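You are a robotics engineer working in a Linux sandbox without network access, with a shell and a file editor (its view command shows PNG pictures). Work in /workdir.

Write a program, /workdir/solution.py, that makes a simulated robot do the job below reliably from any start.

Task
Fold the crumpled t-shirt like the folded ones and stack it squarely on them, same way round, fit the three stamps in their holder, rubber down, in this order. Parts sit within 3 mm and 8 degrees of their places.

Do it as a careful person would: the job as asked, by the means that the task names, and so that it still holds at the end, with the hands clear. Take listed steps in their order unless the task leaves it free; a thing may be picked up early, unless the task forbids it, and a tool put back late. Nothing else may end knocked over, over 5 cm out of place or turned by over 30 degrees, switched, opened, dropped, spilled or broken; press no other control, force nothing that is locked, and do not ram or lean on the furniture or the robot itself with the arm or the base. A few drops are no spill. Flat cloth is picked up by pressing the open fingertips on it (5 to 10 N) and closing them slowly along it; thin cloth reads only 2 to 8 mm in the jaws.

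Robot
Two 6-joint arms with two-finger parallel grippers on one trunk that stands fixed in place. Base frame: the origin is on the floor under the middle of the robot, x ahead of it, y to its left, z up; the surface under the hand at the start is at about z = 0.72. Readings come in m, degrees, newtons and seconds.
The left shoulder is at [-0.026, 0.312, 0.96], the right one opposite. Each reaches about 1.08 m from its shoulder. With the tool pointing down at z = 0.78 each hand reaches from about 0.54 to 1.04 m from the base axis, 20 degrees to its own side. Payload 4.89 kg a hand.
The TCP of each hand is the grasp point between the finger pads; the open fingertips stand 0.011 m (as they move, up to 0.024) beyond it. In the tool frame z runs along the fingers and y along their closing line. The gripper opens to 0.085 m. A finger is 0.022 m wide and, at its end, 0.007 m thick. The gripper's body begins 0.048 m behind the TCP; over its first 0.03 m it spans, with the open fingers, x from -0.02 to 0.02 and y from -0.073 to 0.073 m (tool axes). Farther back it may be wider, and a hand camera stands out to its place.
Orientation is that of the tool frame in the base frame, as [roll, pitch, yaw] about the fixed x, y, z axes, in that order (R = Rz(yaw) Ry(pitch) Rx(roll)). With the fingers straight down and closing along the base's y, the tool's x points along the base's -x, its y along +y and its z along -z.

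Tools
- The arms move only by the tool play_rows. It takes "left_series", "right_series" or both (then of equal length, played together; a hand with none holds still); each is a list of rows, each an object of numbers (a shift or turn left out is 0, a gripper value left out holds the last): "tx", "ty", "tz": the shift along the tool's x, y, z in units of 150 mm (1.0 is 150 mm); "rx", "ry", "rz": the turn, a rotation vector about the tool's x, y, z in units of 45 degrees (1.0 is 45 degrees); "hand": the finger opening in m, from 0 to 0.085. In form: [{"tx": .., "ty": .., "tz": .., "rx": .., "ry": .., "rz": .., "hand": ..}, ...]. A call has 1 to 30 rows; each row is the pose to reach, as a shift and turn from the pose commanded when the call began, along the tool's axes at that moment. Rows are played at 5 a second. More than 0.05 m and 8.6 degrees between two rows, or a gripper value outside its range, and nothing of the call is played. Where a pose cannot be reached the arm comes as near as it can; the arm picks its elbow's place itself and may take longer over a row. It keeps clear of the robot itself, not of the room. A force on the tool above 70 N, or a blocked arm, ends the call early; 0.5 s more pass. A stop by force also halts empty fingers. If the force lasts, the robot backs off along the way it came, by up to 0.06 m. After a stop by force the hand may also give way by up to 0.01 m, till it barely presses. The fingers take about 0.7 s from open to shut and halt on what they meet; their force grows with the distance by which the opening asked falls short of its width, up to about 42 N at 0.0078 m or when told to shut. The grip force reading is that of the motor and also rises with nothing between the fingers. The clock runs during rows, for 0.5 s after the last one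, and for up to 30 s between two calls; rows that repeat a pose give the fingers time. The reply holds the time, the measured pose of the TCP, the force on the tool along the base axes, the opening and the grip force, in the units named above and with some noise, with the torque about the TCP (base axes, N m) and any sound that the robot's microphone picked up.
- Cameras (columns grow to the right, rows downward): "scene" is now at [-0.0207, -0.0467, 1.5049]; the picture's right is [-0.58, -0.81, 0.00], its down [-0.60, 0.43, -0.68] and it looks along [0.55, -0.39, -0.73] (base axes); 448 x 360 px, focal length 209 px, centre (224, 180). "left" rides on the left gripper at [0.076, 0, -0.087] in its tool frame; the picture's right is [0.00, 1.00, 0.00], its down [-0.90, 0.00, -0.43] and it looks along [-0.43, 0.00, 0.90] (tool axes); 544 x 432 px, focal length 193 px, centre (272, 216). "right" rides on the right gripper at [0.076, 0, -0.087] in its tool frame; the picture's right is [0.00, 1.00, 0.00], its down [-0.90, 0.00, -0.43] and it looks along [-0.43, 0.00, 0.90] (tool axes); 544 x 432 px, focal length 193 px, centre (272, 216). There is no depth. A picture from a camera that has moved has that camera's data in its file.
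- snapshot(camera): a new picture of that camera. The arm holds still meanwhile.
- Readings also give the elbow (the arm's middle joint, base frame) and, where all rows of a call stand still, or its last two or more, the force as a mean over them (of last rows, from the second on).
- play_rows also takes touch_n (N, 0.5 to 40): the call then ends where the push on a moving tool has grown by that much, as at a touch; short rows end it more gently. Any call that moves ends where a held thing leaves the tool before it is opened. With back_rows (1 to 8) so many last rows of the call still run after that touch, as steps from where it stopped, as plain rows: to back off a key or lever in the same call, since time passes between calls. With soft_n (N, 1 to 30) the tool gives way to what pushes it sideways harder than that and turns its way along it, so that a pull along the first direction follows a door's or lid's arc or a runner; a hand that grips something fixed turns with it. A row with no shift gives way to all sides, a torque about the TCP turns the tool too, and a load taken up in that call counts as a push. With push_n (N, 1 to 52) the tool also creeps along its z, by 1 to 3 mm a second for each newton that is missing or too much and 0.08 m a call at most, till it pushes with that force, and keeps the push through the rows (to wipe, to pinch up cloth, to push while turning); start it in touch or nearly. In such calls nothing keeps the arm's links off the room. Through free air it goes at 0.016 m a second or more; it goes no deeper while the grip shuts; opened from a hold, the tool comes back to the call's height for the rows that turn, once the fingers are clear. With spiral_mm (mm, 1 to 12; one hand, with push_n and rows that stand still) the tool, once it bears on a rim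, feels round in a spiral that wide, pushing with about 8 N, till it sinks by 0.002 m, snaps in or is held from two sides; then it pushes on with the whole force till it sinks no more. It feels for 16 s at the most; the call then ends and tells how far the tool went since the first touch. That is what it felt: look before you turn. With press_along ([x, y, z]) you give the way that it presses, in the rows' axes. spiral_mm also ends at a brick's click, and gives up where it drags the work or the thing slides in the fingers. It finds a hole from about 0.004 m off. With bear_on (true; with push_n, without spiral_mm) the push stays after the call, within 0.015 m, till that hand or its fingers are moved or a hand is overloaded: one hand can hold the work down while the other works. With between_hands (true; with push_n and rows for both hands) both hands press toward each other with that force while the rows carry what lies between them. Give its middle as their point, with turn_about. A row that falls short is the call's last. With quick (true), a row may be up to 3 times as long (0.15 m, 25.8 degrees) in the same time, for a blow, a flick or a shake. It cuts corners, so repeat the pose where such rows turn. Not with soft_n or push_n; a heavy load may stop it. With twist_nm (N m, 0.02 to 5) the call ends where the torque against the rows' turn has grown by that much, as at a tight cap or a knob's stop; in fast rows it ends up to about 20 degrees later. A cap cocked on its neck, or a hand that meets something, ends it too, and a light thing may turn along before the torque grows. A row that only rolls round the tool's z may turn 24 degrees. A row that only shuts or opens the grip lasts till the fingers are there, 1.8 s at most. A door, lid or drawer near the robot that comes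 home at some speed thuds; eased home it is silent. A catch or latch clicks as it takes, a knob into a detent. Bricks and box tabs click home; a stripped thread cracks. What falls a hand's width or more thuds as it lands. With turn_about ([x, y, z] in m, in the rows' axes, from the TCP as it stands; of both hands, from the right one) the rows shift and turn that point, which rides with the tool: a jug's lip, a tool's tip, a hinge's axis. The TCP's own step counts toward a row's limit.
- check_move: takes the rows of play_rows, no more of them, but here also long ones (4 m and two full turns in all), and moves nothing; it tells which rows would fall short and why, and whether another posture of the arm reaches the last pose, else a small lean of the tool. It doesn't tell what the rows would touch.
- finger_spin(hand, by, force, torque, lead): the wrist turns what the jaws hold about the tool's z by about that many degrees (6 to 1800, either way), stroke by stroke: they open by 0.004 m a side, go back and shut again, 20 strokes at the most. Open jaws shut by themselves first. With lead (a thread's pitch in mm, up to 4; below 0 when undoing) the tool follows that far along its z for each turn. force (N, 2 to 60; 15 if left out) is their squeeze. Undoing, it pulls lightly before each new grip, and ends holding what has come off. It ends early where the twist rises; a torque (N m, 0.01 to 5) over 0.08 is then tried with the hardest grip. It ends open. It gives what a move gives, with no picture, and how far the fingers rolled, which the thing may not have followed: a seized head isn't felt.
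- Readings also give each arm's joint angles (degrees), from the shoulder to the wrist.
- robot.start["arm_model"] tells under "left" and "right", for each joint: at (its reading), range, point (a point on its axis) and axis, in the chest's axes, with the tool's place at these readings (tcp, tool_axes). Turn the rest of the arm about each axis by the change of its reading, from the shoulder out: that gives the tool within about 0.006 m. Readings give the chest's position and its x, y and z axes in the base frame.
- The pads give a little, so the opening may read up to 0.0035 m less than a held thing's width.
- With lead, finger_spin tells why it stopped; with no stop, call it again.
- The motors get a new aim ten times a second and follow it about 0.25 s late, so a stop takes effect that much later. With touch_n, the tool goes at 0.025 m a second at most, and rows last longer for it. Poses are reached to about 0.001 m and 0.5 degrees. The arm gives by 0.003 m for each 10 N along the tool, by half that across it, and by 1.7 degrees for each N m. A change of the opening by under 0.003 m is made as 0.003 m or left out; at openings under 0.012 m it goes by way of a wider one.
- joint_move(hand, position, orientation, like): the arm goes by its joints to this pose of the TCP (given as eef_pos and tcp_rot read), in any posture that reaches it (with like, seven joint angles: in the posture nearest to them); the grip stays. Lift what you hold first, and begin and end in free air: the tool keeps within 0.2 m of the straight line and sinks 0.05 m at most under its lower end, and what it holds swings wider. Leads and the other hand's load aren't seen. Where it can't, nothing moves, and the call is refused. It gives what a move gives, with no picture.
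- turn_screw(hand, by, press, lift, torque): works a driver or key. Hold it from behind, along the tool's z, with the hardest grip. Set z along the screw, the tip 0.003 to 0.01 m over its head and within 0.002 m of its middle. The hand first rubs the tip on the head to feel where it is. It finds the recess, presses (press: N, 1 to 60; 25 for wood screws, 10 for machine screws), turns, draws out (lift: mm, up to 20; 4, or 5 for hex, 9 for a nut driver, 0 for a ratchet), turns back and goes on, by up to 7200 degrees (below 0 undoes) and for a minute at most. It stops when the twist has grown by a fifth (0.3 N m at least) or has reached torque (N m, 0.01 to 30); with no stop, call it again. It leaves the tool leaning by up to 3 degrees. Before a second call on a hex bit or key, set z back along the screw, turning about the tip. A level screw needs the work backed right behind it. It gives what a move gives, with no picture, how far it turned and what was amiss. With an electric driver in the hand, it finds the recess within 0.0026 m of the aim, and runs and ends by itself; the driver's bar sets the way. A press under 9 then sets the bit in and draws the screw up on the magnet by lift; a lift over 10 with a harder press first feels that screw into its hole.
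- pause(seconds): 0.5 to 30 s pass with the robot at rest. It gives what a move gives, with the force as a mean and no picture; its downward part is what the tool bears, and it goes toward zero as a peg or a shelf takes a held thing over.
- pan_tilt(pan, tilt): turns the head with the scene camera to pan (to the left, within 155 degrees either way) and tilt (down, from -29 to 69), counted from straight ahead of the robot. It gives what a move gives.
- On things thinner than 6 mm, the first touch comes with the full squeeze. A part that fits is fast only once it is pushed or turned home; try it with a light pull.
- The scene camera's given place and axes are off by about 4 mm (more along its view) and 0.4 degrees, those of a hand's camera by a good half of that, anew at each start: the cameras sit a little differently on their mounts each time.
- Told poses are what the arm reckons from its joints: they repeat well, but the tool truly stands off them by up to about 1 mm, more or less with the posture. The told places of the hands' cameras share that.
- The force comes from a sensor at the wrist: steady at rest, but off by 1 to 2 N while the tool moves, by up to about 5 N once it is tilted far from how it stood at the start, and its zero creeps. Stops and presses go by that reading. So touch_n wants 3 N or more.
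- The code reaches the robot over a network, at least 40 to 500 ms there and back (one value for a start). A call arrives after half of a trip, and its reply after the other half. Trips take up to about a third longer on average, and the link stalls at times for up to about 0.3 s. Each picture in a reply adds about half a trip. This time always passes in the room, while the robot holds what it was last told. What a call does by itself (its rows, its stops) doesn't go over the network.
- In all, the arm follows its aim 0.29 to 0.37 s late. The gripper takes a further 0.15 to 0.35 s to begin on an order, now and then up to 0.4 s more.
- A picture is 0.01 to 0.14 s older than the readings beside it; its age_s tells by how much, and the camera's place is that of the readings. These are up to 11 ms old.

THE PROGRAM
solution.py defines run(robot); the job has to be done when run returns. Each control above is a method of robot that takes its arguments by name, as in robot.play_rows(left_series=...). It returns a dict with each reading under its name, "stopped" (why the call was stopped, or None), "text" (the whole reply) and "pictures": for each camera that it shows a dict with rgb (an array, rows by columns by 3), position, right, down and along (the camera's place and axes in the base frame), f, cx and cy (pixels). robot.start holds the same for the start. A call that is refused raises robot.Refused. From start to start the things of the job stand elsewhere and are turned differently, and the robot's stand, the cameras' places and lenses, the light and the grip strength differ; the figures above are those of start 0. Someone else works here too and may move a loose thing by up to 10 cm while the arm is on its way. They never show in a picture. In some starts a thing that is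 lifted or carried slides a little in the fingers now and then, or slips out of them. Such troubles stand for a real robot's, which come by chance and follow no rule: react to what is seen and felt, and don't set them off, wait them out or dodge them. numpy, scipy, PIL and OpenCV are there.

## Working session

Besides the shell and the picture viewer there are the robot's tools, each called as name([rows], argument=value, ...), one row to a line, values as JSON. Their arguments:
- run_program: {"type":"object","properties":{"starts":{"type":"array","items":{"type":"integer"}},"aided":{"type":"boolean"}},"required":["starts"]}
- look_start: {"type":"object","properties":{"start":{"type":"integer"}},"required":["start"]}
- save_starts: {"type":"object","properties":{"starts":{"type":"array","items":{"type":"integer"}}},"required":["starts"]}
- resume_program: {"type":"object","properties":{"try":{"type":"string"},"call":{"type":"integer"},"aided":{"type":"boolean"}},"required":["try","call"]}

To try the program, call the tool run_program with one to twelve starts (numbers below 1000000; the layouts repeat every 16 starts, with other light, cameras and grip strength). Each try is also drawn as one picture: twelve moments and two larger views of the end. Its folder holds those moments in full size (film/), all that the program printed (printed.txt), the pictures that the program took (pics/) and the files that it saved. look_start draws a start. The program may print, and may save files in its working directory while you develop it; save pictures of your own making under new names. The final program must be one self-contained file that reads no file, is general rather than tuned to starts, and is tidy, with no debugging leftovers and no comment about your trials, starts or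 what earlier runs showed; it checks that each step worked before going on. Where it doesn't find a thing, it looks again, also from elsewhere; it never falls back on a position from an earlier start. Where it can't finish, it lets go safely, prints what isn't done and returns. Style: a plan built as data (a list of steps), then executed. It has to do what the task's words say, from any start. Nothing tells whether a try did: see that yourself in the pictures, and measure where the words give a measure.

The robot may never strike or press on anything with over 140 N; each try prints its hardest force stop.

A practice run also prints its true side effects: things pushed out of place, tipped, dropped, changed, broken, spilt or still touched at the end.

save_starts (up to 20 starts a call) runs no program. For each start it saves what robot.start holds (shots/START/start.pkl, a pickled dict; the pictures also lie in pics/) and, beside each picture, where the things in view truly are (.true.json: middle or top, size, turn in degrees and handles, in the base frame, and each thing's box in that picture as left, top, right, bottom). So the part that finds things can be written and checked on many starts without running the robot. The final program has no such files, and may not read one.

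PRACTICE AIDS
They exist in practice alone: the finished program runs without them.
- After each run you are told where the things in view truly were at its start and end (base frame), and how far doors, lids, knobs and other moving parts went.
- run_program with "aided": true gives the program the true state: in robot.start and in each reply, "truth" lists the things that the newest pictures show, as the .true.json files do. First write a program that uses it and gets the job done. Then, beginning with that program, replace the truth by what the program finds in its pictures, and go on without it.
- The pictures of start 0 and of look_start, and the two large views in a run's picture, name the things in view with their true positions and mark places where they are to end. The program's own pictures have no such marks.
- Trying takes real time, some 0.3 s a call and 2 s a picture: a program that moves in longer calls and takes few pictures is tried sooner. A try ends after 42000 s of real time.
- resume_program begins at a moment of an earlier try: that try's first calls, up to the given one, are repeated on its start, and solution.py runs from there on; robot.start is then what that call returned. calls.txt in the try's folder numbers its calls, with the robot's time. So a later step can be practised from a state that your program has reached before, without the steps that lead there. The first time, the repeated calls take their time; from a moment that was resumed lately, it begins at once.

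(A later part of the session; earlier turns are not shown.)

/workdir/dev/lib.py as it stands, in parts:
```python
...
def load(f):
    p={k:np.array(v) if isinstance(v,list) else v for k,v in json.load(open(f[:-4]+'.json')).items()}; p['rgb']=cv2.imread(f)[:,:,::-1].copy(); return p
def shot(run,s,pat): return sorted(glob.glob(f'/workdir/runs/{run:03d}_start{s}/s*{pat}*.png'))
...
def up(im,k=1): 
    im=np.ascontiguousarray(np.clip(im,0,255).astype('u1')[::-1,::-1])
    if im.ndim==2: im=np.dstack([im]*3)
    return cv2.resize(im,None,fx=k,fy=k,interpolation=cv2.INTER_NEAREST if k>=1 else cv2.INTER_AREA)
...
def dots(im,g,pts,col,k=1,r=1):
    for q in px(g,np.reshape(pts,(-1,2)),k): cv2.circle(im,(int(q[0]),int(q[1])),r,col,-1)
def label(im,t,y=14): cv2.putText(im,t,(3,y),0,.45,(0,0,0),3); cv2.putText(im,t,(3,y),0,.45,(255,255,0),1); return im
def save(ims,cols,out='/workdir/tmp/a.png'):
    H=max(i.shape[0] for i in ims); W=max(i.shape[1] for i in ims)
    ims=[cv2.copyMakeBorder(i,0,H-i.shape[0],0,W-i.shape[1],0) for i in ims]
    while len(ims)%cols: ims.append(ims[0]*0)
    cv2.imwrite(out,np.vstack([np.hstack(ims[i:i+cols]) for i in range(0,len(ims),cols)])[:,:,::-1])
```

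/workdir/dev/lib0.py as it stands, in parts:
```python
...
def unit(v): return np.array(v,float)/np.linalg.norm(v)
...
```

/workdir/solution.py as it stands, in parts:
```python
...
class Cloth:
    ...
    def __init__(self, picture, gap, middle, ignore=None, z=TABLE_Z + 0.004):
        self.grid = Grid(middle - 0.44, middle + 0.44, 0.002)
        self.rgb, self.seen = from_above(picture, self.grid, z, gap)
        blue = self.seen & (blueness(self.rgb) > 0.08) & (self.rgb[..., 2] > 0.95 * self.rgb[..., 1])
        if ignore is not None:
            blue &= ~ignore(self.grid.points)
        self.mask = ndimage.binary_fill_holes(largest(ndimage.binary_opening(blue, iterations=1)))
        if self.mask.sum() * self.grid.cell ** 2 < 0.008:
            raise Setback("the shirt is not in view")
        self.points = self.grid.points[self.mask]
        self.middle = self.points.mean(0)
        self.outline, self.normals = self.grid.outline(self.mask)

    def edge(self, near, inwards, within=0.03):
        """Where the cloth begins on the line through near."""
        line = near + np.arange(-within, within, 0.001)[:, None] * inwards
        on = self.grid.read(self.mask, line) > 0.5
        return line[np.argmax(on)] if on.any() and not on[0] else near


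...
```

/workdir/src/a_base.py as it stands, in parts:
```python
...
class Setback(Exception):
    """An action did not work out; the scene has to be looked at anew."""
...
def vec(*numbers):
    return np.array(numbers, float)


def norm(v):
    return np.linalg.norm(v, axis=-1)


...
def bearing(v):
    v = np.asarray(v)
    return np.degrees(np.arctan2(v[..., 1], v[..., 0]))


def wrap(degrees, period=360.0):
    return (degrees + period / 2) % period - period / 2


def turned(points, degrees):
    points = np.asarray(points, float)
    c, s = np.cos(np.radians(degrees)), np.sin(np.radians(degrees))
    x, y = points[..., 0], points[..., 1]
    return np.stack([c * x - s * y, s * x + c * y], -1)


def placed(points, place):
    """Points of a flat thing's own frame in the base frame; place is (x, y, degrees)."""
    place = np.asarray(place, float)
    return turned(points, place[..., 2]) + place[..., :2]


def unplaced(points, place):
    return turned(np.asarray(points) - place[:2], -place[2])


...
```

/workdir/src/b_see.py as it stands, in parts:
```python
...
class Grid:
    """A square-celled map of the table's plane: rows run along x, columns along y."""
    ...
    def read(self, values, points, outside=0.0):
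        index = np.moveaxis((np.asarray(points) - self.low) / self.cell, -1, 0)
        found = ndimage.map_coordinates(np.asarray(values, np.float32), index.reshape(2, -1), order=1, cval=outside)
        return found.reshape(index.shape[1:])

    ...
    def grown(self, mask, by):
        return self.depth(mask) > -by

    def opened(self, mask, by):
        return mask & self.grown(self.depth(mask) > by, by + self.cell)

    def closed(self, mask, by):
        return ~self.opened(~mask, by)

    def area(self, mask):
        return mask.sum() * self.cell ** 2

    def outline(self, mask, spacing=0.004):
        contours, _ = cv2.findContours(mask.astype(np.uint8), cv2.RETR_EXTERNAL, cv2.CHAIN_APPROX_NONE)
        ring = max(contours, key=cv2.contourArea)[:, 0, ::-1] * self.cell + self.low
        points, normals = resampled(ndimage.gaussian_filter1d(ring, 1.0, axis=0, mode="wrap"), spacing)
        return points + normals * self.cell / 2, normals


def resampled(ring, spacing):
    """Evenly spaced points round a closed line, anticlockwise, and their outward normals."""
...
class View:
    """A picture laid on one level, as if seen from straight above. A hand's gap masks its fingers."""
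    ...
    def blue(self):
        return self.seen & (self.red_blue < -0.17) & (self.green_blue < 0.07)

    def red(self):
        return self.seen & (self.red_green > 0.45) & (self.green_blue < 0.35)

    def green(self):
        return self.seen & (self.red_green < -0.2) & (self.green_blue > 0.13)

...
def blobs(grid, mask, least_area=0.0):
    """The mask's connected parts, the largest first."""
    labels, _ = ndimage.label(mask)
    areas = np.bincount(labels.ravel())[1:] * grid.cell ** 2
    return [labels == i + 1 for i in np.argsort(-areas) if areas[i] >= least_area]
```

View /workdir/tmp/a.png

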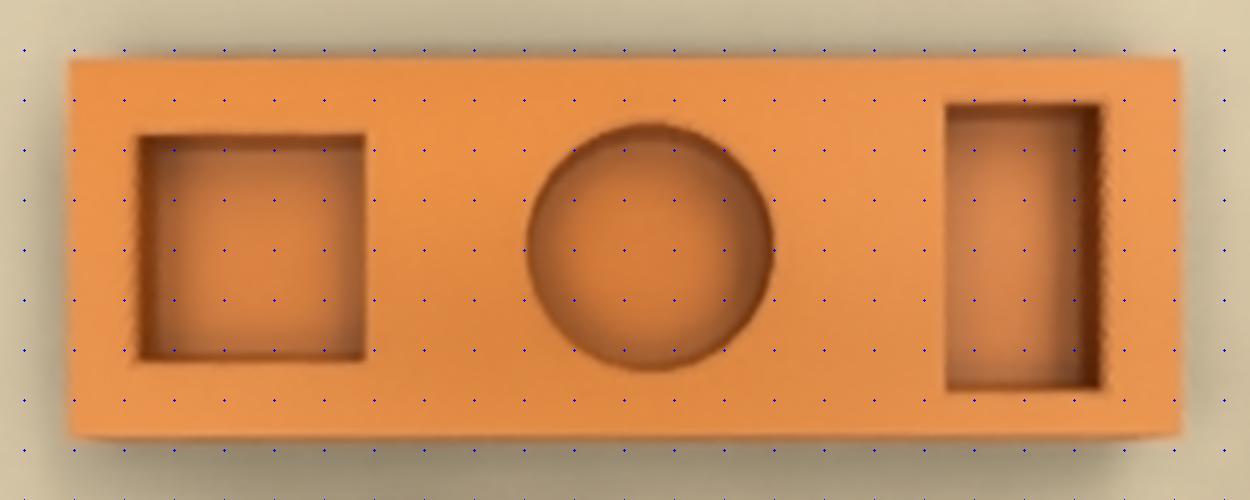

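```bash
cd /workdir
cat > src/c_shirt.py <<'E'


# ---------------------------------------------------------------- the shirt
# The shirt's own frame: the origin is the top of the collar, and x points from the hem to the collar.

HALF_PATTERN = np.array([(-0.012, 0.0), (-0.009, 0.025), (0.0, 0.048), (-0.012, 0.056), (-0.046, 0.133),
                         (-0.105, 0.238), (-0.196, 0.197), (-0.18, 0.155), (-0.425, 0.148)])
PATTERN, PATTERN_NORMALS = resampled(np.vstack([HALF_PATTERN, HALF_PATTERN[:0:-1] * (1, -1)]), 0.008)
SHIRT_LENGTH = 0.425
SHIRT_AREA = 0.138
HEM = PATTERN[:, 0] < -0.32
SHOULDERS = (PATTERN[:, 0] > -0.07) & (abs(PATTERN[:, 1]) < 0.16)
BODY = (PATTERN[:, 0] < -0.22) | SHOULDERS & (abs(PATTERN[:, 1]) < 0.115)
CUFF = unplaced(PATTERN, vec(-0.15, 0.218, 114))[:, 0] > -0.028

Print = namedtuple("Print", "middle collarwards")


def rigid_fit(own, found, weights):
    a, b = (np.average(points, axis=0, weights=weights) for points in (own, found))
    moments = ((own - a) * weights[:, None]).T @ (found - b)
    angle = np.degrees(np.arctan2(moments[0, 1] - moments[1, 0], np.trace(moments)))
    return vec(*(b - turned(a, angle)), angle)


def nearness(a, b):
    return np.exp(-norm(a[:, None] - b[None]) ** 2 / (2 * 0.08 ** 2))


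class Fit:
    """A part of the pattern laid on the cloth's outline, and bent a little to follow it."""

    def __init__(self, cloth, part, place):
        tree = cKDTree(np.hstack([cloth.outline, 0.02 * cloth.normals]))
        self.place, self.own = np.array(place, float), PATTERN[part]
        self.pull = np.zeros_like(self.own)
        kernel = nearness(self.own, self.own)
        for reach, bend in [(0.035, False)] * 3 + [(0.022, False)] * 4 + [(0.025, True)] * 4 + [(0.017, True)] * 3:
            normals = turned(PATTERN_NORMALS[part], self.place[2])
            distance, index = tree.query(np.hstack([self.at(self.own), 0.02 * normals]))
            weights = np.maximum(1 - (distance / reach) ** 2, 0) + 1e-6
            if bend:
                misses = cloth.outline[index] - placed(self.own, self.place)
                self.pull = np.linalg.solve(kernel + np.diag(0.7 / weights), misses)
            else:
                self.place = rigid_fit(self.own, cloth.outline[index], weights)
        self.share = np.mean(np.clip(2 - distance / 0.007, 0, 1))

    def at(self, own):
        own = np.asarray(own, float)
        return placed(own, self.place) + (nearness(own.reshape(-1, 2), self.own) @ self.pull).reshape(own.shape)


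class Cloth:
    """The largest piece of blue cloth in a view, with its print."""

    def __init__(self, view, ignore=False):
        self.view, self.grid = view, view.grid
        grid = self.grid
        pieces = blobs(grid, grid.opened(view.blue() & ~np.asarray(ignore), 0.003), 0.008)
        if not pieces:
            raise Setback("the shirt is not in view")
        self.print, printed = self.find_print(pieces[0])
        self.mask = ndimage.binary_fill_holes(blobs(grid, pieces[0] | printed)[0])
        self.points, self.area = grid.points[self.mask], grid.area(self.mask)
        self.middle = self.points.mean(0)
        self.outline, self.normals = grid.outline(self.mask)
        self.whole = grid.area(grid.grown(self.mask, 0.005) & ~view.seen) < 0.0002

    def find_print(self, blue):
        """The print (heart, flower and leaf in a row), if its heart shows, and the cells that it covers."""
        grid, view = self.grid, self.view
        marks = ndimage.binary_fill_holes(grid.closed(blue, 0.03)) & ~blue & view.seen
        hearts = blobs(grid, marks & view.red(), 0.0003)
        if not hearts:
            return None, np.zeros_like(blue)
        heart = grid.points[hearts[0]].mean(0)
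        marks &= norm(grid.points - heart) < 0.125
        marks &= grid.grown(grid.opened(marks, 0.005), 0.006)
        beside = marks & ~grid.grown(hearts[0], 0.005) & (view.green() | (norm(grid.points - heart) < 0.08))
        if grid.area(beside) < 0.0004:
            return None, marks
        across = unit(grid.points[beside].mean(0) - heart)
        return Print(heart + 0.049 * across, turned(across, 90)), marks

    def find(self, part):
        """The best fit of a part of the pattern anywhere on the outline."""
        own, own_angles = PATTERN[part], bearing(PATTERN_NORMALS[part])
        centre, cell = own.mean(0), 0.008
        low, guesses = self.middle - 0.5, []
        for angle in range(-180, 180, 5):
            i, j = np.nonzero(abs(wrap(bearing(self.normals)[:, None] - own_angles - angle)) < 15)
            spots = self.outline[i] - turned(own[j] - centre, angle)
            hits = np.zeros((126, 126, len(own)), bool)
            hits[(*np.clip((spots - low) / cell, 0, 125).astype(int).T, j)] = True
            votes = ndimage.maximum_filter(hits, (2, 2, 1)).sum(-1)
            peak = np.unravel_index(votes.argmax(), votes.shape)
            guesses.append((votes.max(), vec(*(low + cell * np.array(peak) - turned(centre, angle)), angle)))
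        guesses.sort(key=lambda guess: -guess[0])
        return max((Fit(self, part, place) for _, place in guesses[:12]), key=lambda fit: fit.share)

    def edge(self, near, inwards, within=0.03):
        """Where the cloth begins on the line through near."""
        line = near + np.arange(-within, within, 0.001)[:, None] * inwards
        on = self.grid.read(self.mask, line) > 0.5
        return line[np.argmax(on)] if on.any() and not on[0] else near

    def inwards(self, point):
        return unit(self.points[norm(self.points - point) < 0.045].mean(0) - point)
E
cat > tmp/v1.py <<'E'
exec(open('/workdir/dev/lib.py').read())
ims=[]
fs=[f for s in (1,2,9,12,13) for f in shot(7,s,'open')]+[shot(7,s,'wedge')[0] for s in (1,2,9,12)]+[shot(7,s,'heap')[0] for s in (1,2,9,12,13,14)]
for f in fs:
    p=load(f); o=p['own'][:,:2]; c=(o.min(0)+o.max(0))/2
    g=Grid(c-.33,c+.33,.002); t=time.time(); v=View(p,g,.724,.085); cl=Cloth(v); im=up(v.rgb); txt=f'A{cl.area/SHIRT_AREA:.2f}'
    dots(im,g,cl.outline,(0,0,0),r=0)
    for name,part,col in (('B',BODY,(255,255,0)),('H',HEM,(255,0,0)),('S',SHOULDERS,(0,255,0)),('C',CUFF,(255,0,255))):
        ft=cl.find(part); txt+=f' {name}{ft.share:.2f}'
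        if ft.share>.75: dots(im,g,ft.at(ft.own),col)
    if cl.print: dots(im,g,[cl.print.middle+cl.print.collarwards*k for k in (0,.01,.02,.03,.04)],(0,0,255),r=2)
    ims.append(label(label(im,f.split('/')[3][9:]+' '+f[-9:-4]+' %.1fs'%(time.time()-t)),txt,30))
save(ims,6)
E
python3 tmp/v1.py
```

```text
(no output)
```

View /workdir/tmp/a.png

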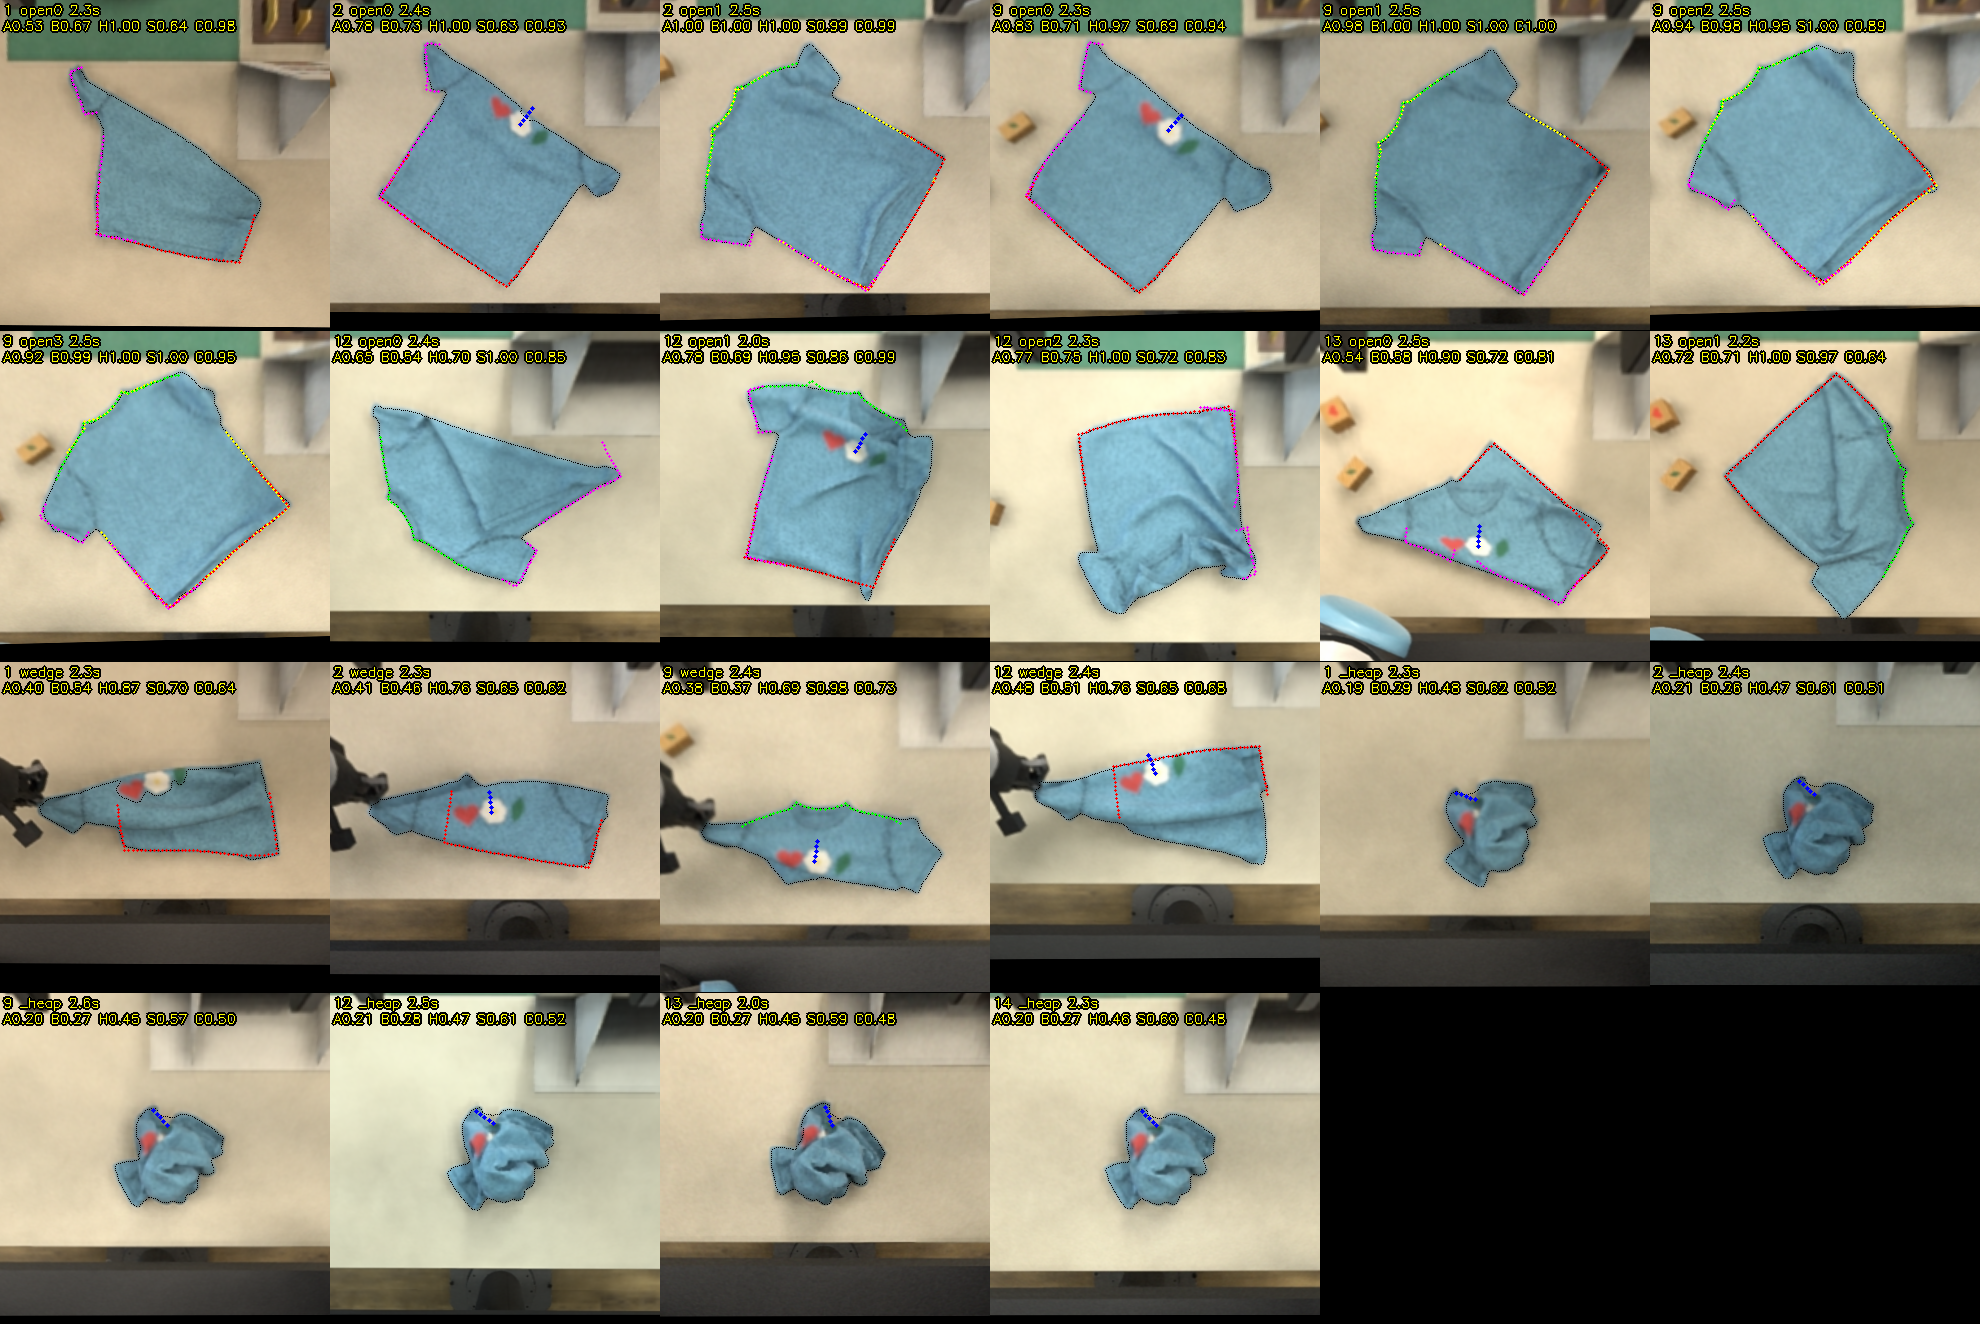

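```bash
cd /workdir; ls -la . src dev tmp | head -120; wc -l src/*.py dev/*.py tmp/old_d_plan.py
```

```text
.:
total 68
drwxr-xr-x  9 agent agent  4096 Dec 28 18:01 .
drwxr-xr-x 22 root  root   4096 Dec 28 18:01 ..
drwxr-xr-x  2 agent agent  4096 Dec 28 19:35 dev
drwxr-xr-x  2 agent agent  4096 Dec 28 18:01 pics
drwxr-xr-x 43 agent agent  4096 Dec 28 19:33 runs
drwxr-xr-x 18 agent agent  4096 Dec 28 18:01 shots
-rw-r--r--  1 agent agent 26065 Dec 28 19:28 solution.py
drwxr-xr-x  2 agent agent  4096 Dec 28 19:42 src
drwxr-xr-x  3 agent agent  4096 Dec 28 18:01 start0
drwxr-xr-x  3 agent agent  4096 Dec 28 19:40 tmp

dev:
total 68
drwxr-xr-x 2 agent agent  4096 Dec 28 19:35 .
drwxr-xr-x 9 agent agent  4096 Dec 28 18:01 ..
-rw-r--r-- 1 agent agent  2531 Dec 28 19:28 dbg.py
-rw-r--r-- 1 agent agent   747 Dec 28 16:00 e1.py
-rw-r--r-- 1 agent agent   284 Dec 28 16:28 e2.py
-rw-r--r-- 1 agent agent  2408 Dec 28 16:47 e3.py
-rw-r--r-- 1 agent agent  1738 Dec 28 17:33 e4.py
-rw-r--r-- 1 agent agent 11713 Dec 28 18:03 e5.py
-rw-r--r-- 1 agent agent  1291 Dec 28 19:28 e6.py
-rw-r--r-- 1 agent agent  1489 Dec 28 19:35 lib.py
-rw-r--r-- 1 agent agent  4321 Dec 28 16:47 lib0.py
-rw-r--r-- 1 agent agent  3193 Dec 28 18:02 mock.py
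-rw-r--r-- 1 agent agent   808 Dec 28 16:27 mont.py
-rw-r--r-- 1 agent agent  1180 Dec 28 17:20 vw.py

src:
total 44
drwxr-xr-x 2 agent agent  4096 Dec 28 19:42 .
drwxr-xr-x 9 agent agent  4096 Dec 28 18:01 ..
-rw-r--r-- 1 agent agent 10835 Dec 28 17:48 a_base.py
-rw-r--r-- 1 agent agent  5326 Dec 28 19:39 b_see.py
-rw-r--r-- 1 agent agent  1441 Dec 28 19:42 c_parts.py
-rw-r--r-- 1 agent agent  5530 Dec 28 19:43 c_shirt.py
-rw-r--r-- 1 agent agent  2954 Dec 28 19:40 d_room.py

tmp:
total 18956
drwxr-xr-x 3 agent agent    4096 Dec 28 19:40 .
drwxr-xr-x 9 agent agent    4096 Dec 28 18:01 ..
-rw-r--r-- 1 agent agent 2443369 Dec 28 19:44 a.png
-rw-r--r-- 1 agent agent  839402 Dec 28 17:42 chk.pkl
-rw-r--r-- 1 agent agent    1434 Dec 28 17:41 chk.py
-rw-r--r-- 1 agent agent     903 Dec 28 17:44 chk2.py
-rw-r--r-- 1 agent agent 3981219 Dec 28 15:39 m0.png
-rw-r--r-- 1 agent agent 4135257 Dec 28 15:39 m1.png
-rw-r--r-- 1 agent agent 3883231 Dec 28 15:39 m2.png
-rw-r--r-- 1 agent agent 4076613 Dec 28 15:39 m3.png
-rw-r--r-- 1 agent agent    1041 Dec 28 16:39 maps.py
drwxr-xr-x 2 agent agent    4096 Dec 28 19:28 mock
-rw-r--r-- 1 agent agent    1077 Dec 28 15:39 mont.py
-rw-r--r-- 1 agent agent    4613 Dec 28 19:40 old_d_plan.py
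-rw-r--r-- 1 agent agent     883 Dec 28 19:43 v1.py
  282 src/a_base.py
  109 src/b_see.py
   29 src/c_parts.py
  109 src/c_shirt.py
   62 src/d_room.py
   38 dev/dbg.py
   18 dev/e1.py
    9 dev/e2.py
   40 dev/e3.py
   28 dev/e4.py
  163 dev/e5.py
   18 dev/e6.py
   22 dev/lib.py
   76 dev/lib0.py
   38 dev/mock.py
   14 dev/mont.py
   20 dev/vw.py
   87 tmp/old_d_plan.py
 1162 total
```

```bash
cd /workdir; cat src/a_base.py src/b_see.py
```

```text
import itertools
from collections import namedtuple

import cv2
import numpy as np
from scipy import ndimage
from scipy.optimize import least_squares
from scipy.spatial import cKDTree
from scipy.spatial.transform import Rotation

HANDS = ("left", "right")
TABLE_Z = 0.72
OPEN = 0.085


class Setback(Exception):
    """An action did not work out; the scene has to be looked at anew."""


class Unfinished(Exception):
    """A step of the plan cannot be completed."""


# ---------------------------------------------------------------- geometry

def vec(*numbers):
    return np.array(numbers, float)


def norm(v):
    return np.linalg.norm(v, axis=-1)


def unit(v):
    v = np.asarray(v, float)
    return v / np.maximum(norm(v), 1e-9)[..., None]


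def heading(degrees):
    angle = np.radians(degrees)
    return np.stack([np.cos(angle), np.sin(angle)], -1)


def bearing(v):
    v = np.asarray(v)
    return np.degrees(np.arctan2(v[..., 1], v[..., 0]))


def wrap(degrees, period=360.0):
    return (degrees + period / 2) % period - period / 2


def turned(points, degrees):
    points = np.asarray(points, float)
    c, s = np.cos(np.radians(degrees)), np.sin(np.radians(degrees))
    x, y = points[..., 0], points[..., 1]
    return np.stack([c * x - s * y, s * x + c * y], -1)


def placed(points, place):
    """Points of a flat thing's own frame in the base frame; place is (x, y, degrees)."""
    place = np.asarray(place, float)
    return turned(points, place[..., 2]) + place[..., :2]


def unplaced(points, place):
    return turned(np.asarray(points) - place[:2], -place[2])


def other(hand):
    return HANDS[hand == "left"]


# ---------------------------------------------------------------- the arms' build
# A pose is (x, y, z, yaw, lean x, lean y). At yaw 0 the fingers close along the base's y;
# the lean, in degrees, is the way in which they point off the vertical.

SIDE = {"left": 1.0, "right": -1.0}
ARM_FOOT = {hand: vec(0.06, 0.42 * SIDE[hand]) for hand in HANDS}
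SHOULDER_Z, UPPER_ARM, FOREARM = 0.96, 0.425, 0.392
WRIST_ASIDE, WRIST_AHEAD, TOOL_LENGTH = 0.134, 0.1, 0.242
STRETCH_LIMIT = 0.80
STRETCH_LEAST = 0.165
ROLL_LIMIT = 160.0


def pose(xy, z, yaw=0.0, lean=(0.0, 0.0)):
    xy, lean = np.asarray(xy, float), np.asarray(lean, float)
    return np.stack(np.broadcast_arrays(xy[..., 0], xy[..., 1], z, yaw, lean[..., 0], lean[..., 1]), -1)


def raised(p, by):
    return p + vec(0, 0, by, 0, 0, 0)


def tool_axes(p):
    tilt = Rotation.from_rotvec([p[5], -p[4], 0], degrees=True)
    return (tilt * Rotation.from_euler("z", p[3], degrees=True)).as_matrix() @ np.diag([-1.0, 1.0, -1.0])


def pointing(p):
    tilt = np.radians(norm(p[..., 4:]))[..., None]
    return np.concatenate([unit(p[..., 4:]) * np.sin(tilt), -np.cos(tilt)], -1)


def fingertip(gap):
    """How far the fingertips stand beyond the TCP at this opening."""
    return 0.011 + 0.94 * (np.sqrt(0.05715 ** 2 - (gap / 2 - 0.005) ** 2) - 0.0431)


Posture = namedtuple("Posture", "stretch swing joints")


def posture(hand, p):
    """How far the arm is stretched and swung at poses p, and its joints from the TCP to the elbow."""
    along = pointing(p)
    wrist = p[..., :3] - TOOL_LENGTH * along
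    out = wrist[..., :2] - ARM_FOOT[hand]
    swing = bearing(out) + SIDE[hand] * np.degrees(np.arcsin(WRIST_ASIDE / np.maximum(norm(out), WRIST_ASIDE)))
    level = np.zeros(np.shape(swing) + (1,))
    aside = np.concatenate([heading(swing - 90 * SIDE[hand]), level], -1)
    knuckle = wrist - WRIST_AHEAD * SIDE[hand] * unit(np.cross(aside, along))
    forearm_end = knuckle - WRIST_ASIDE * aside
    shoulder = np.append(ARM_FOOT[hand], SHOULDER_Z)
    stretch = norm(forearm_end - shoulder)
    line = unit(forearm_end - shoulder)
    ahead = np.minimum((stretch ** 2 + UPPER_ARM ** 2 - FOREARM ** 2) / (2 * stretch), UPPER_ARM)[..., None]
    elbow = shoulder + ahead * line + np.sqrt(UPPER_ARM ** 2 - ahead ** 2) * SIDE[hand] * np.cross(aside, line)
    return Posture(stretch, swing, np.stack([p[..., :3], wrist, knuckle, forearm_end, elbow], -2))


def within_reach(hand, p):
    """The poses p, leaning outwards as far as it takes to reach them."""
    p = np.array(p, float)
    outwards = unit(p[..., :2] - ARM_FOOT[hand])
    for _ in range(20):
        short = (posture(hand, p).stretch > STRETCH_LIMIT - 0.01) & (np.sum(p[..., 4:] * outwards, -1) < 55)
        if not np.any(short):
            break
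        p[..., 4:] += 5.0 * outwards * short[..., None]
    return p


def roll(hand, p):
    """The last joint's turn from the middle of its range."""
    return p[..., 3] - posture(hand, p).swing


def arm_balls(hand, p):
    """Middles and radii of balls that cover the gripper, its camera and the arm up to the elbow."""
    joints = posture(hand, p).joints
    spots = [(0, 0.0, 0.02), (0, 0.3, 0.05), (0, 0.6, 0.05), (0, 1.0, 0.06), (1, 1.0, 0.06), (2, 0.5, 0.06),
             (2, 1.0, 0.06), (3, 0.25, 0.055), (3, 0.5, 0.055), (3, 0.75, 0.06), (3, 1.0, 0.08)]
    middles = [joints[..., i, :] * (1 - t) + joints[..., i + 1, :] * t for i, t, _ in spots]
    along = pointing(p)
    back = np.concatenate([-heading(p[..., 3]), np.zeros(p.shape[:-1] + (1,))], -1)
    back = unit(back - along * np.sum(back * along, -1, keepdims=True))
    middles.append(p[..., :3] - 0.095 * along + 0.076 * back)
    return np.stack(middles, -2), vec(*[radius for _, _, radius in spots], 0.035)


def arms_apart(left, right):
    (a, ra), (b, rb) = arm_balls("left", left), arm_balls("right", right)
    return (norm(a[..., :, None, :] - b[..., None, :, :]) - ra[:, None] - rb).min((-1, -2))


# ---------------------------------------------------------------- moving

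ROW_TIME = 0.2
FAST, BRISK, GENTLE, CREEP = 0.55, 0.35, 0.2, 0.06

Leg = namedtuple("Leg", "poses speed gaps", defaults=(FAST, {}))


def grip_leg(hands, gap):
    return Leg({}, gaps={hand: gap for hand in hands})


class Arms:
    """Plays legs of motion, given as poses in the base frame, and keeps the newest readings."""

    def __init__(self, robot):
        self.robot = robot
        self.readings = robot.start

    def call(self, control, **arguments):
        try:
            reply = getattr(self.robot, control)(**arguments)
        except self.robot.Refused as refusal:
            raise Setback(f"{control} was refused: {refusal}") from refusal
        if "left_eef_pos" in reply:
            self.readings = reply
        return reply

    def snapshot(self, camera):
        return self.call("snapshot", camera=camera)["pictures"][camera]

    def gap(self, hand):
        return self.readings[hand + "_finger_gap"]

    def force(self, hand):
        return vec(*self.readings[hand + "_contact_force"])

    def pose(self, hand):
        position = self.readings[hand + "_eef_pos"]
        axes = Rotation.from_euler("xyz", self.readings[hand + "_tcp_rot"], degrees=True).as_matrix()
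        lean = unit(axes[:2, 2]) * np.degrees(np.arctan2(norm(axes[:2, 2]), -axes[2, 2]))
        upright = Rotation.from_rotvec([-lean[1], lean[0], 0], degrees=True).as_matrix() @ axes
        p = pose(position[:2], position[2], bearing(-upright[:2, 0]), lean)
        p[3] += wrap(roll(hand, p)) - roll(hand, p)
        return p

    def aim(self, hand):
        """The pose that the hand is told to hold: where it is, plus what the arm gives under a push."""
        push = self.force(hand)[2]
        return raised(self.pose(hand), -0.0003 * push if push > 3 else 0.0)

    def rows(self, legs, quick):
        """The legs as rows for each hand; motion eases in and out wherever the hands rest."""
        hands = [hand for hand in HANDS if any(hand in leg.poses or hand in leg.gaps for leg in legs)]
        first = np.array([self.aim(hand) for hand in hands])
        here, stations = first, []
        for moving, group in itertools.groupby(legs, lambda leg: bool(leg.poses)):
            group = list(group)
            if not moving:
                stations += [(here, leg.gaps) for leg in group]
                continue
            knots, times = [here], [0.0]
            for leg in group:
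                here = np.array([leg.poses.get(hand, p) for hand, p in zip(hands, here)])
                change = here - knots[-1]
                turn = (abs(change[:, 3]) + norm(change[:, 4:])).max() / (110.0 if quick else 40.0)
                times.append(times[-1] + max(norm(change[:, :3]).max() / leg.speed, turn, 1e-3))
                knots.append(here)
            paces = np.ones(int(np.ceil(times[-1] / ROW_TIME + 1.1)))
            paces[0], paces[-1] = 0.55, 0.35
            for time in np.cumsum(paces) / paces.sum() * times[-1]:
                i = min(np.searchsorted(times, time), len(group)) - 1
                share = (time - times[i]) / (times[i + 1] - times[i])
                gaps = {hand: gap for leg in group[:i + 1] for hand, gap in leg.gaps.items()}
                stations.append((knots[i] + share * (knots[i + 1] - knots[i]), gaps))
        series = {}
        for k, hand in enumerate(hands):
            axes = tool_axes(first[k])
            series[hand + "_series"] = []
            for poses, gaps in stations:
                shift = axes.T @ (poses[k, :3] - first[k, :3]) / 0.15
                turn = Rotation.from_matrix(axes.T @ tool_axes(poses[k])).as_rotvec(degrees=True) / 45
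                row = dict(zip(("tx", "ty", "tz", "rx", "ry", "rz"), np.round([*shift, *turn], 6).tolist()))
                if hand in gaps:
                    row["hand"] = float(gaps[hand])
                series[hand + "_series"].append(row)
        return series

    def play(self, *legs, **options):
        """Plays the legs in one call where they fit into one, and returns the last reply."""
        series = self.rows(legs, quick=not options)
        count = len(next(iter(series.values())))
        if count > 30:
            if len(legs) == 1:
                halfway = {hand: (self.pose(hand) + p) / 2 for hand, p in legs[0].poses.items()}
                legs = (legs[0]._replace(poses=halfway), legs[0])
            reply = self.play(*legs[:len(legs) // 2], **options)
            return reply if cut_short(reply) else self.play(*legs[len(legs) // 2:], **options)
        if not options and any(long_rows(rows) for rows in series.values()):
            options = {"quick": True}
        return self.call("play_rows", **series, **options)

    def move(self, *legs):
        reply = self.play(*legs)
        if cut_short(reply):
            raise Setback(f"a move ended early ({reply['stopped'] or 'out of reach'})")


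def long_rows(rows):
    steps = np.diff([[0.0] * 6] + [list(row.values())[:6] for row in rows], axis=0)
    return norm(steps[:, :3]).max() * 0.15 > 0.049 or norm(steps[:, 3:]).max() * 45 > 8.4


def cut_short(reply):
    return bool(reply["stopped"]) or "out of reach" in reply["text"]


# ---------------------------------------------------------------- seeing

class Grid:
    """A square-celled map of the table's plane: rows run along x, columns along y."""

    def __init__(self, low, high, cell):
        self.low, self.cell = np.asarray(low, float), cell
        axes = [np.arange(a, b, cell) for a, b in zip(low, high)]
        self.points = np.stack(np.meshgrid(*axes, indexing="ij"), -1)

    def read(self, values, points, outside=0.0):
        index = np.moveaxis((np.asarray(points) - self.low) / self.cell, -1, 0)
        found = ndimage.map_coordinates(np.asarray(values, np.float32), index.reshape(2, -1), order=1, cval=outside)
        return found.reshape(index.shape[1:])

    def depth(self, mask):
        """Distance to the mask's border: positive inside, negative outside."""
        inside, outside = (cv2.distanceTransform(m.astype(np.uint8), cv2.DIST_L2, 5) for m in (mask, ~mask))
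        return (np.minimum(inside, 1e4) - np.minimum(outside, 1e4) + np.where(mask, -0.5, 0.5)) * self.cell

    def grown(self, mask, by):
        return self.depth(mask) > -by

    def opened(self, mask, by):
        return mask & self.grown(self.depth(mask) > by, by + self.cell)

    def closed(self, mask, by):
        return ~self.opened(~mask, by)

    def area(self, mask):
        return mask.sum() * self.cell ** 2

    def outline(self, mask, spacing=0.004):
        contours, _ = cv2.findContours(mask.astype(np.uint8), cv2.RETR_EXTERNAL, cv2.CHAIN_APPROX_NONE)
        ring = max(contours, key=cv2.contourArea)[:, 0, ::-1] * self.cell + self.low
        points, normals = resampled(ndimage.gaussian_filter1d(ring, 1.0, axis=0, mode="wrap"), spacing)
        return points + normals * self.cell / 2, normals


def resampled(ring, spacing):
    """Evenly spaced points round a closed line, anticlockwise, and their outward normals."""
    following = np.roll(ring, -1, axis=0)
    if np.sum(ring[:, 0] * following[:, 1] - ring[:, 1] * following[:, 0]) < 0:
        ring = ring[::-1]
    ring = np.vstack([ring, ring[:1]])
    run = np.append(0, np.cumsum(norm(np.diff(ring, axis=0))))
    at = np.linspace(0, run[-1], max(8, int(run[-1] / spacing)), endpoint=False)
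    points = np.stack([np.interp(at, run, ring[:, k]) for k in (0, 1)], -1)
    return points, turned(unit(np.roll(points, -1, axis=0) - np.roll(points, 1, axis=0)), -90)


def project(picture, xy, z):
    offset = np.concatenate([xy, np.broadcast_to(z, xy.shape[:-1])[..., None]], -1) - picture["position"]
    depth = np.maximum(offset @ picture["along"], 1e-4)
    return (picture["cx"] - 0.5 + picture["f"] * (offset @ picture["right"]) / depth,
            picture["cy"] - 0.5 + picture["f"] * (offset @ picture["down"]) / depth)


class View:
    """A picture laid on one level, as if seen from straight above. A hand's gap masks its fingers."""

    def __init__(self, picture, grid, z, gap=None):
        self.picture, self.grid, self.z = picture, grid, z
        self.u, self.v = u, v = project(picture, grid.points, z)
        rows, columns = picture["rgb"].shape[:2]
        self.seen = (u > 1) & (v > 1) & (u < columns - 2) & (v < rows - 2)
        if gap is not None:
            aside, below = abs(u - picture["cx"]) / picture["f"], (v - picture["cy"]) / picture["f"]
            finger = 4.0 * gap - 0.05
            self.seen &= ~((below > 0.05) & (aside > finger) & (aside < finger + 0.37))
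            self.seen &= ~((below > 0.31) & (aside > finger)) & (below < 0.62)
        self.rgb = self.laid(cv2.GaussianBlur(np.asarray(picture["rgb"], np.float32), (0, 0), 0.6))
        red, green, blue = np.moveaxis(np.log(self.rgb + 4), -1, 0)
        self.light, self.red_blue, self.red_green, self.green_blue = green, red - blue, red - green, green - blue

    def laid(self, image):
        return cv2.remap(image, self.u.astype(np.float32), self.v.astype(np.float32), cv2.INTER_LINEAR)

    def blue(self):
        return self.seen & (self.red_blue < -0.17) & (self.green_blue < 0.07)

    def red(self):
        return self.seen & (self.red_green > 0.45) & (self.green_blue < 0.35)

    def green(self):
        return self.seen & (self.red_green < -0.2) & (self.green_blue > 0.13)

    def orange(self):
        return self.seen & (self.red_green > 0.3) & (self.green_blue > 0.42) & (self.red_blue > 0.88)

    def wooden(self):
        return self.seen & (self.red_blue > 0.47)

    def plain(self):
        """Wide, even stretches that are neither cloth, nor floor, nor the robot's dark base."""
        shades = cv2.GaussianBlur(np.log(np.asarray(self.picture["rgb"], np.float32) + 10), (0, 0), 1.5)
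        shades = np.dstack([shades[..., 1], 1.5 * (shades[..., 0] - shades[..., 2])])
        slope = np.sqrt(np.sum(np.square(np.gradient(shades, axis=(0, 1))), (0, 3)))
        even = self.seen & (self.laid(slope) < 0.015) & ~self.blue() & ~self.wooden()
        even &= self.light > np.percentile(self.light[self.seen], 90) - 0.85
        return sum(blobs(self.grid, self.grid.opened(even, 0.012), 0.03), np.zeros_like(even))


def blobs(grid, mask, least_area=0.0):
    """The mask's connected parts, the largest first."""
    labels, _ = ndimage.label(mask)
    areas = np.bincount(labels.ravel())[1:] * grid.cell ** 2
    return [labels == i + 1 for i in np.argsort(-areas) if areas[i] >= least_area]
```

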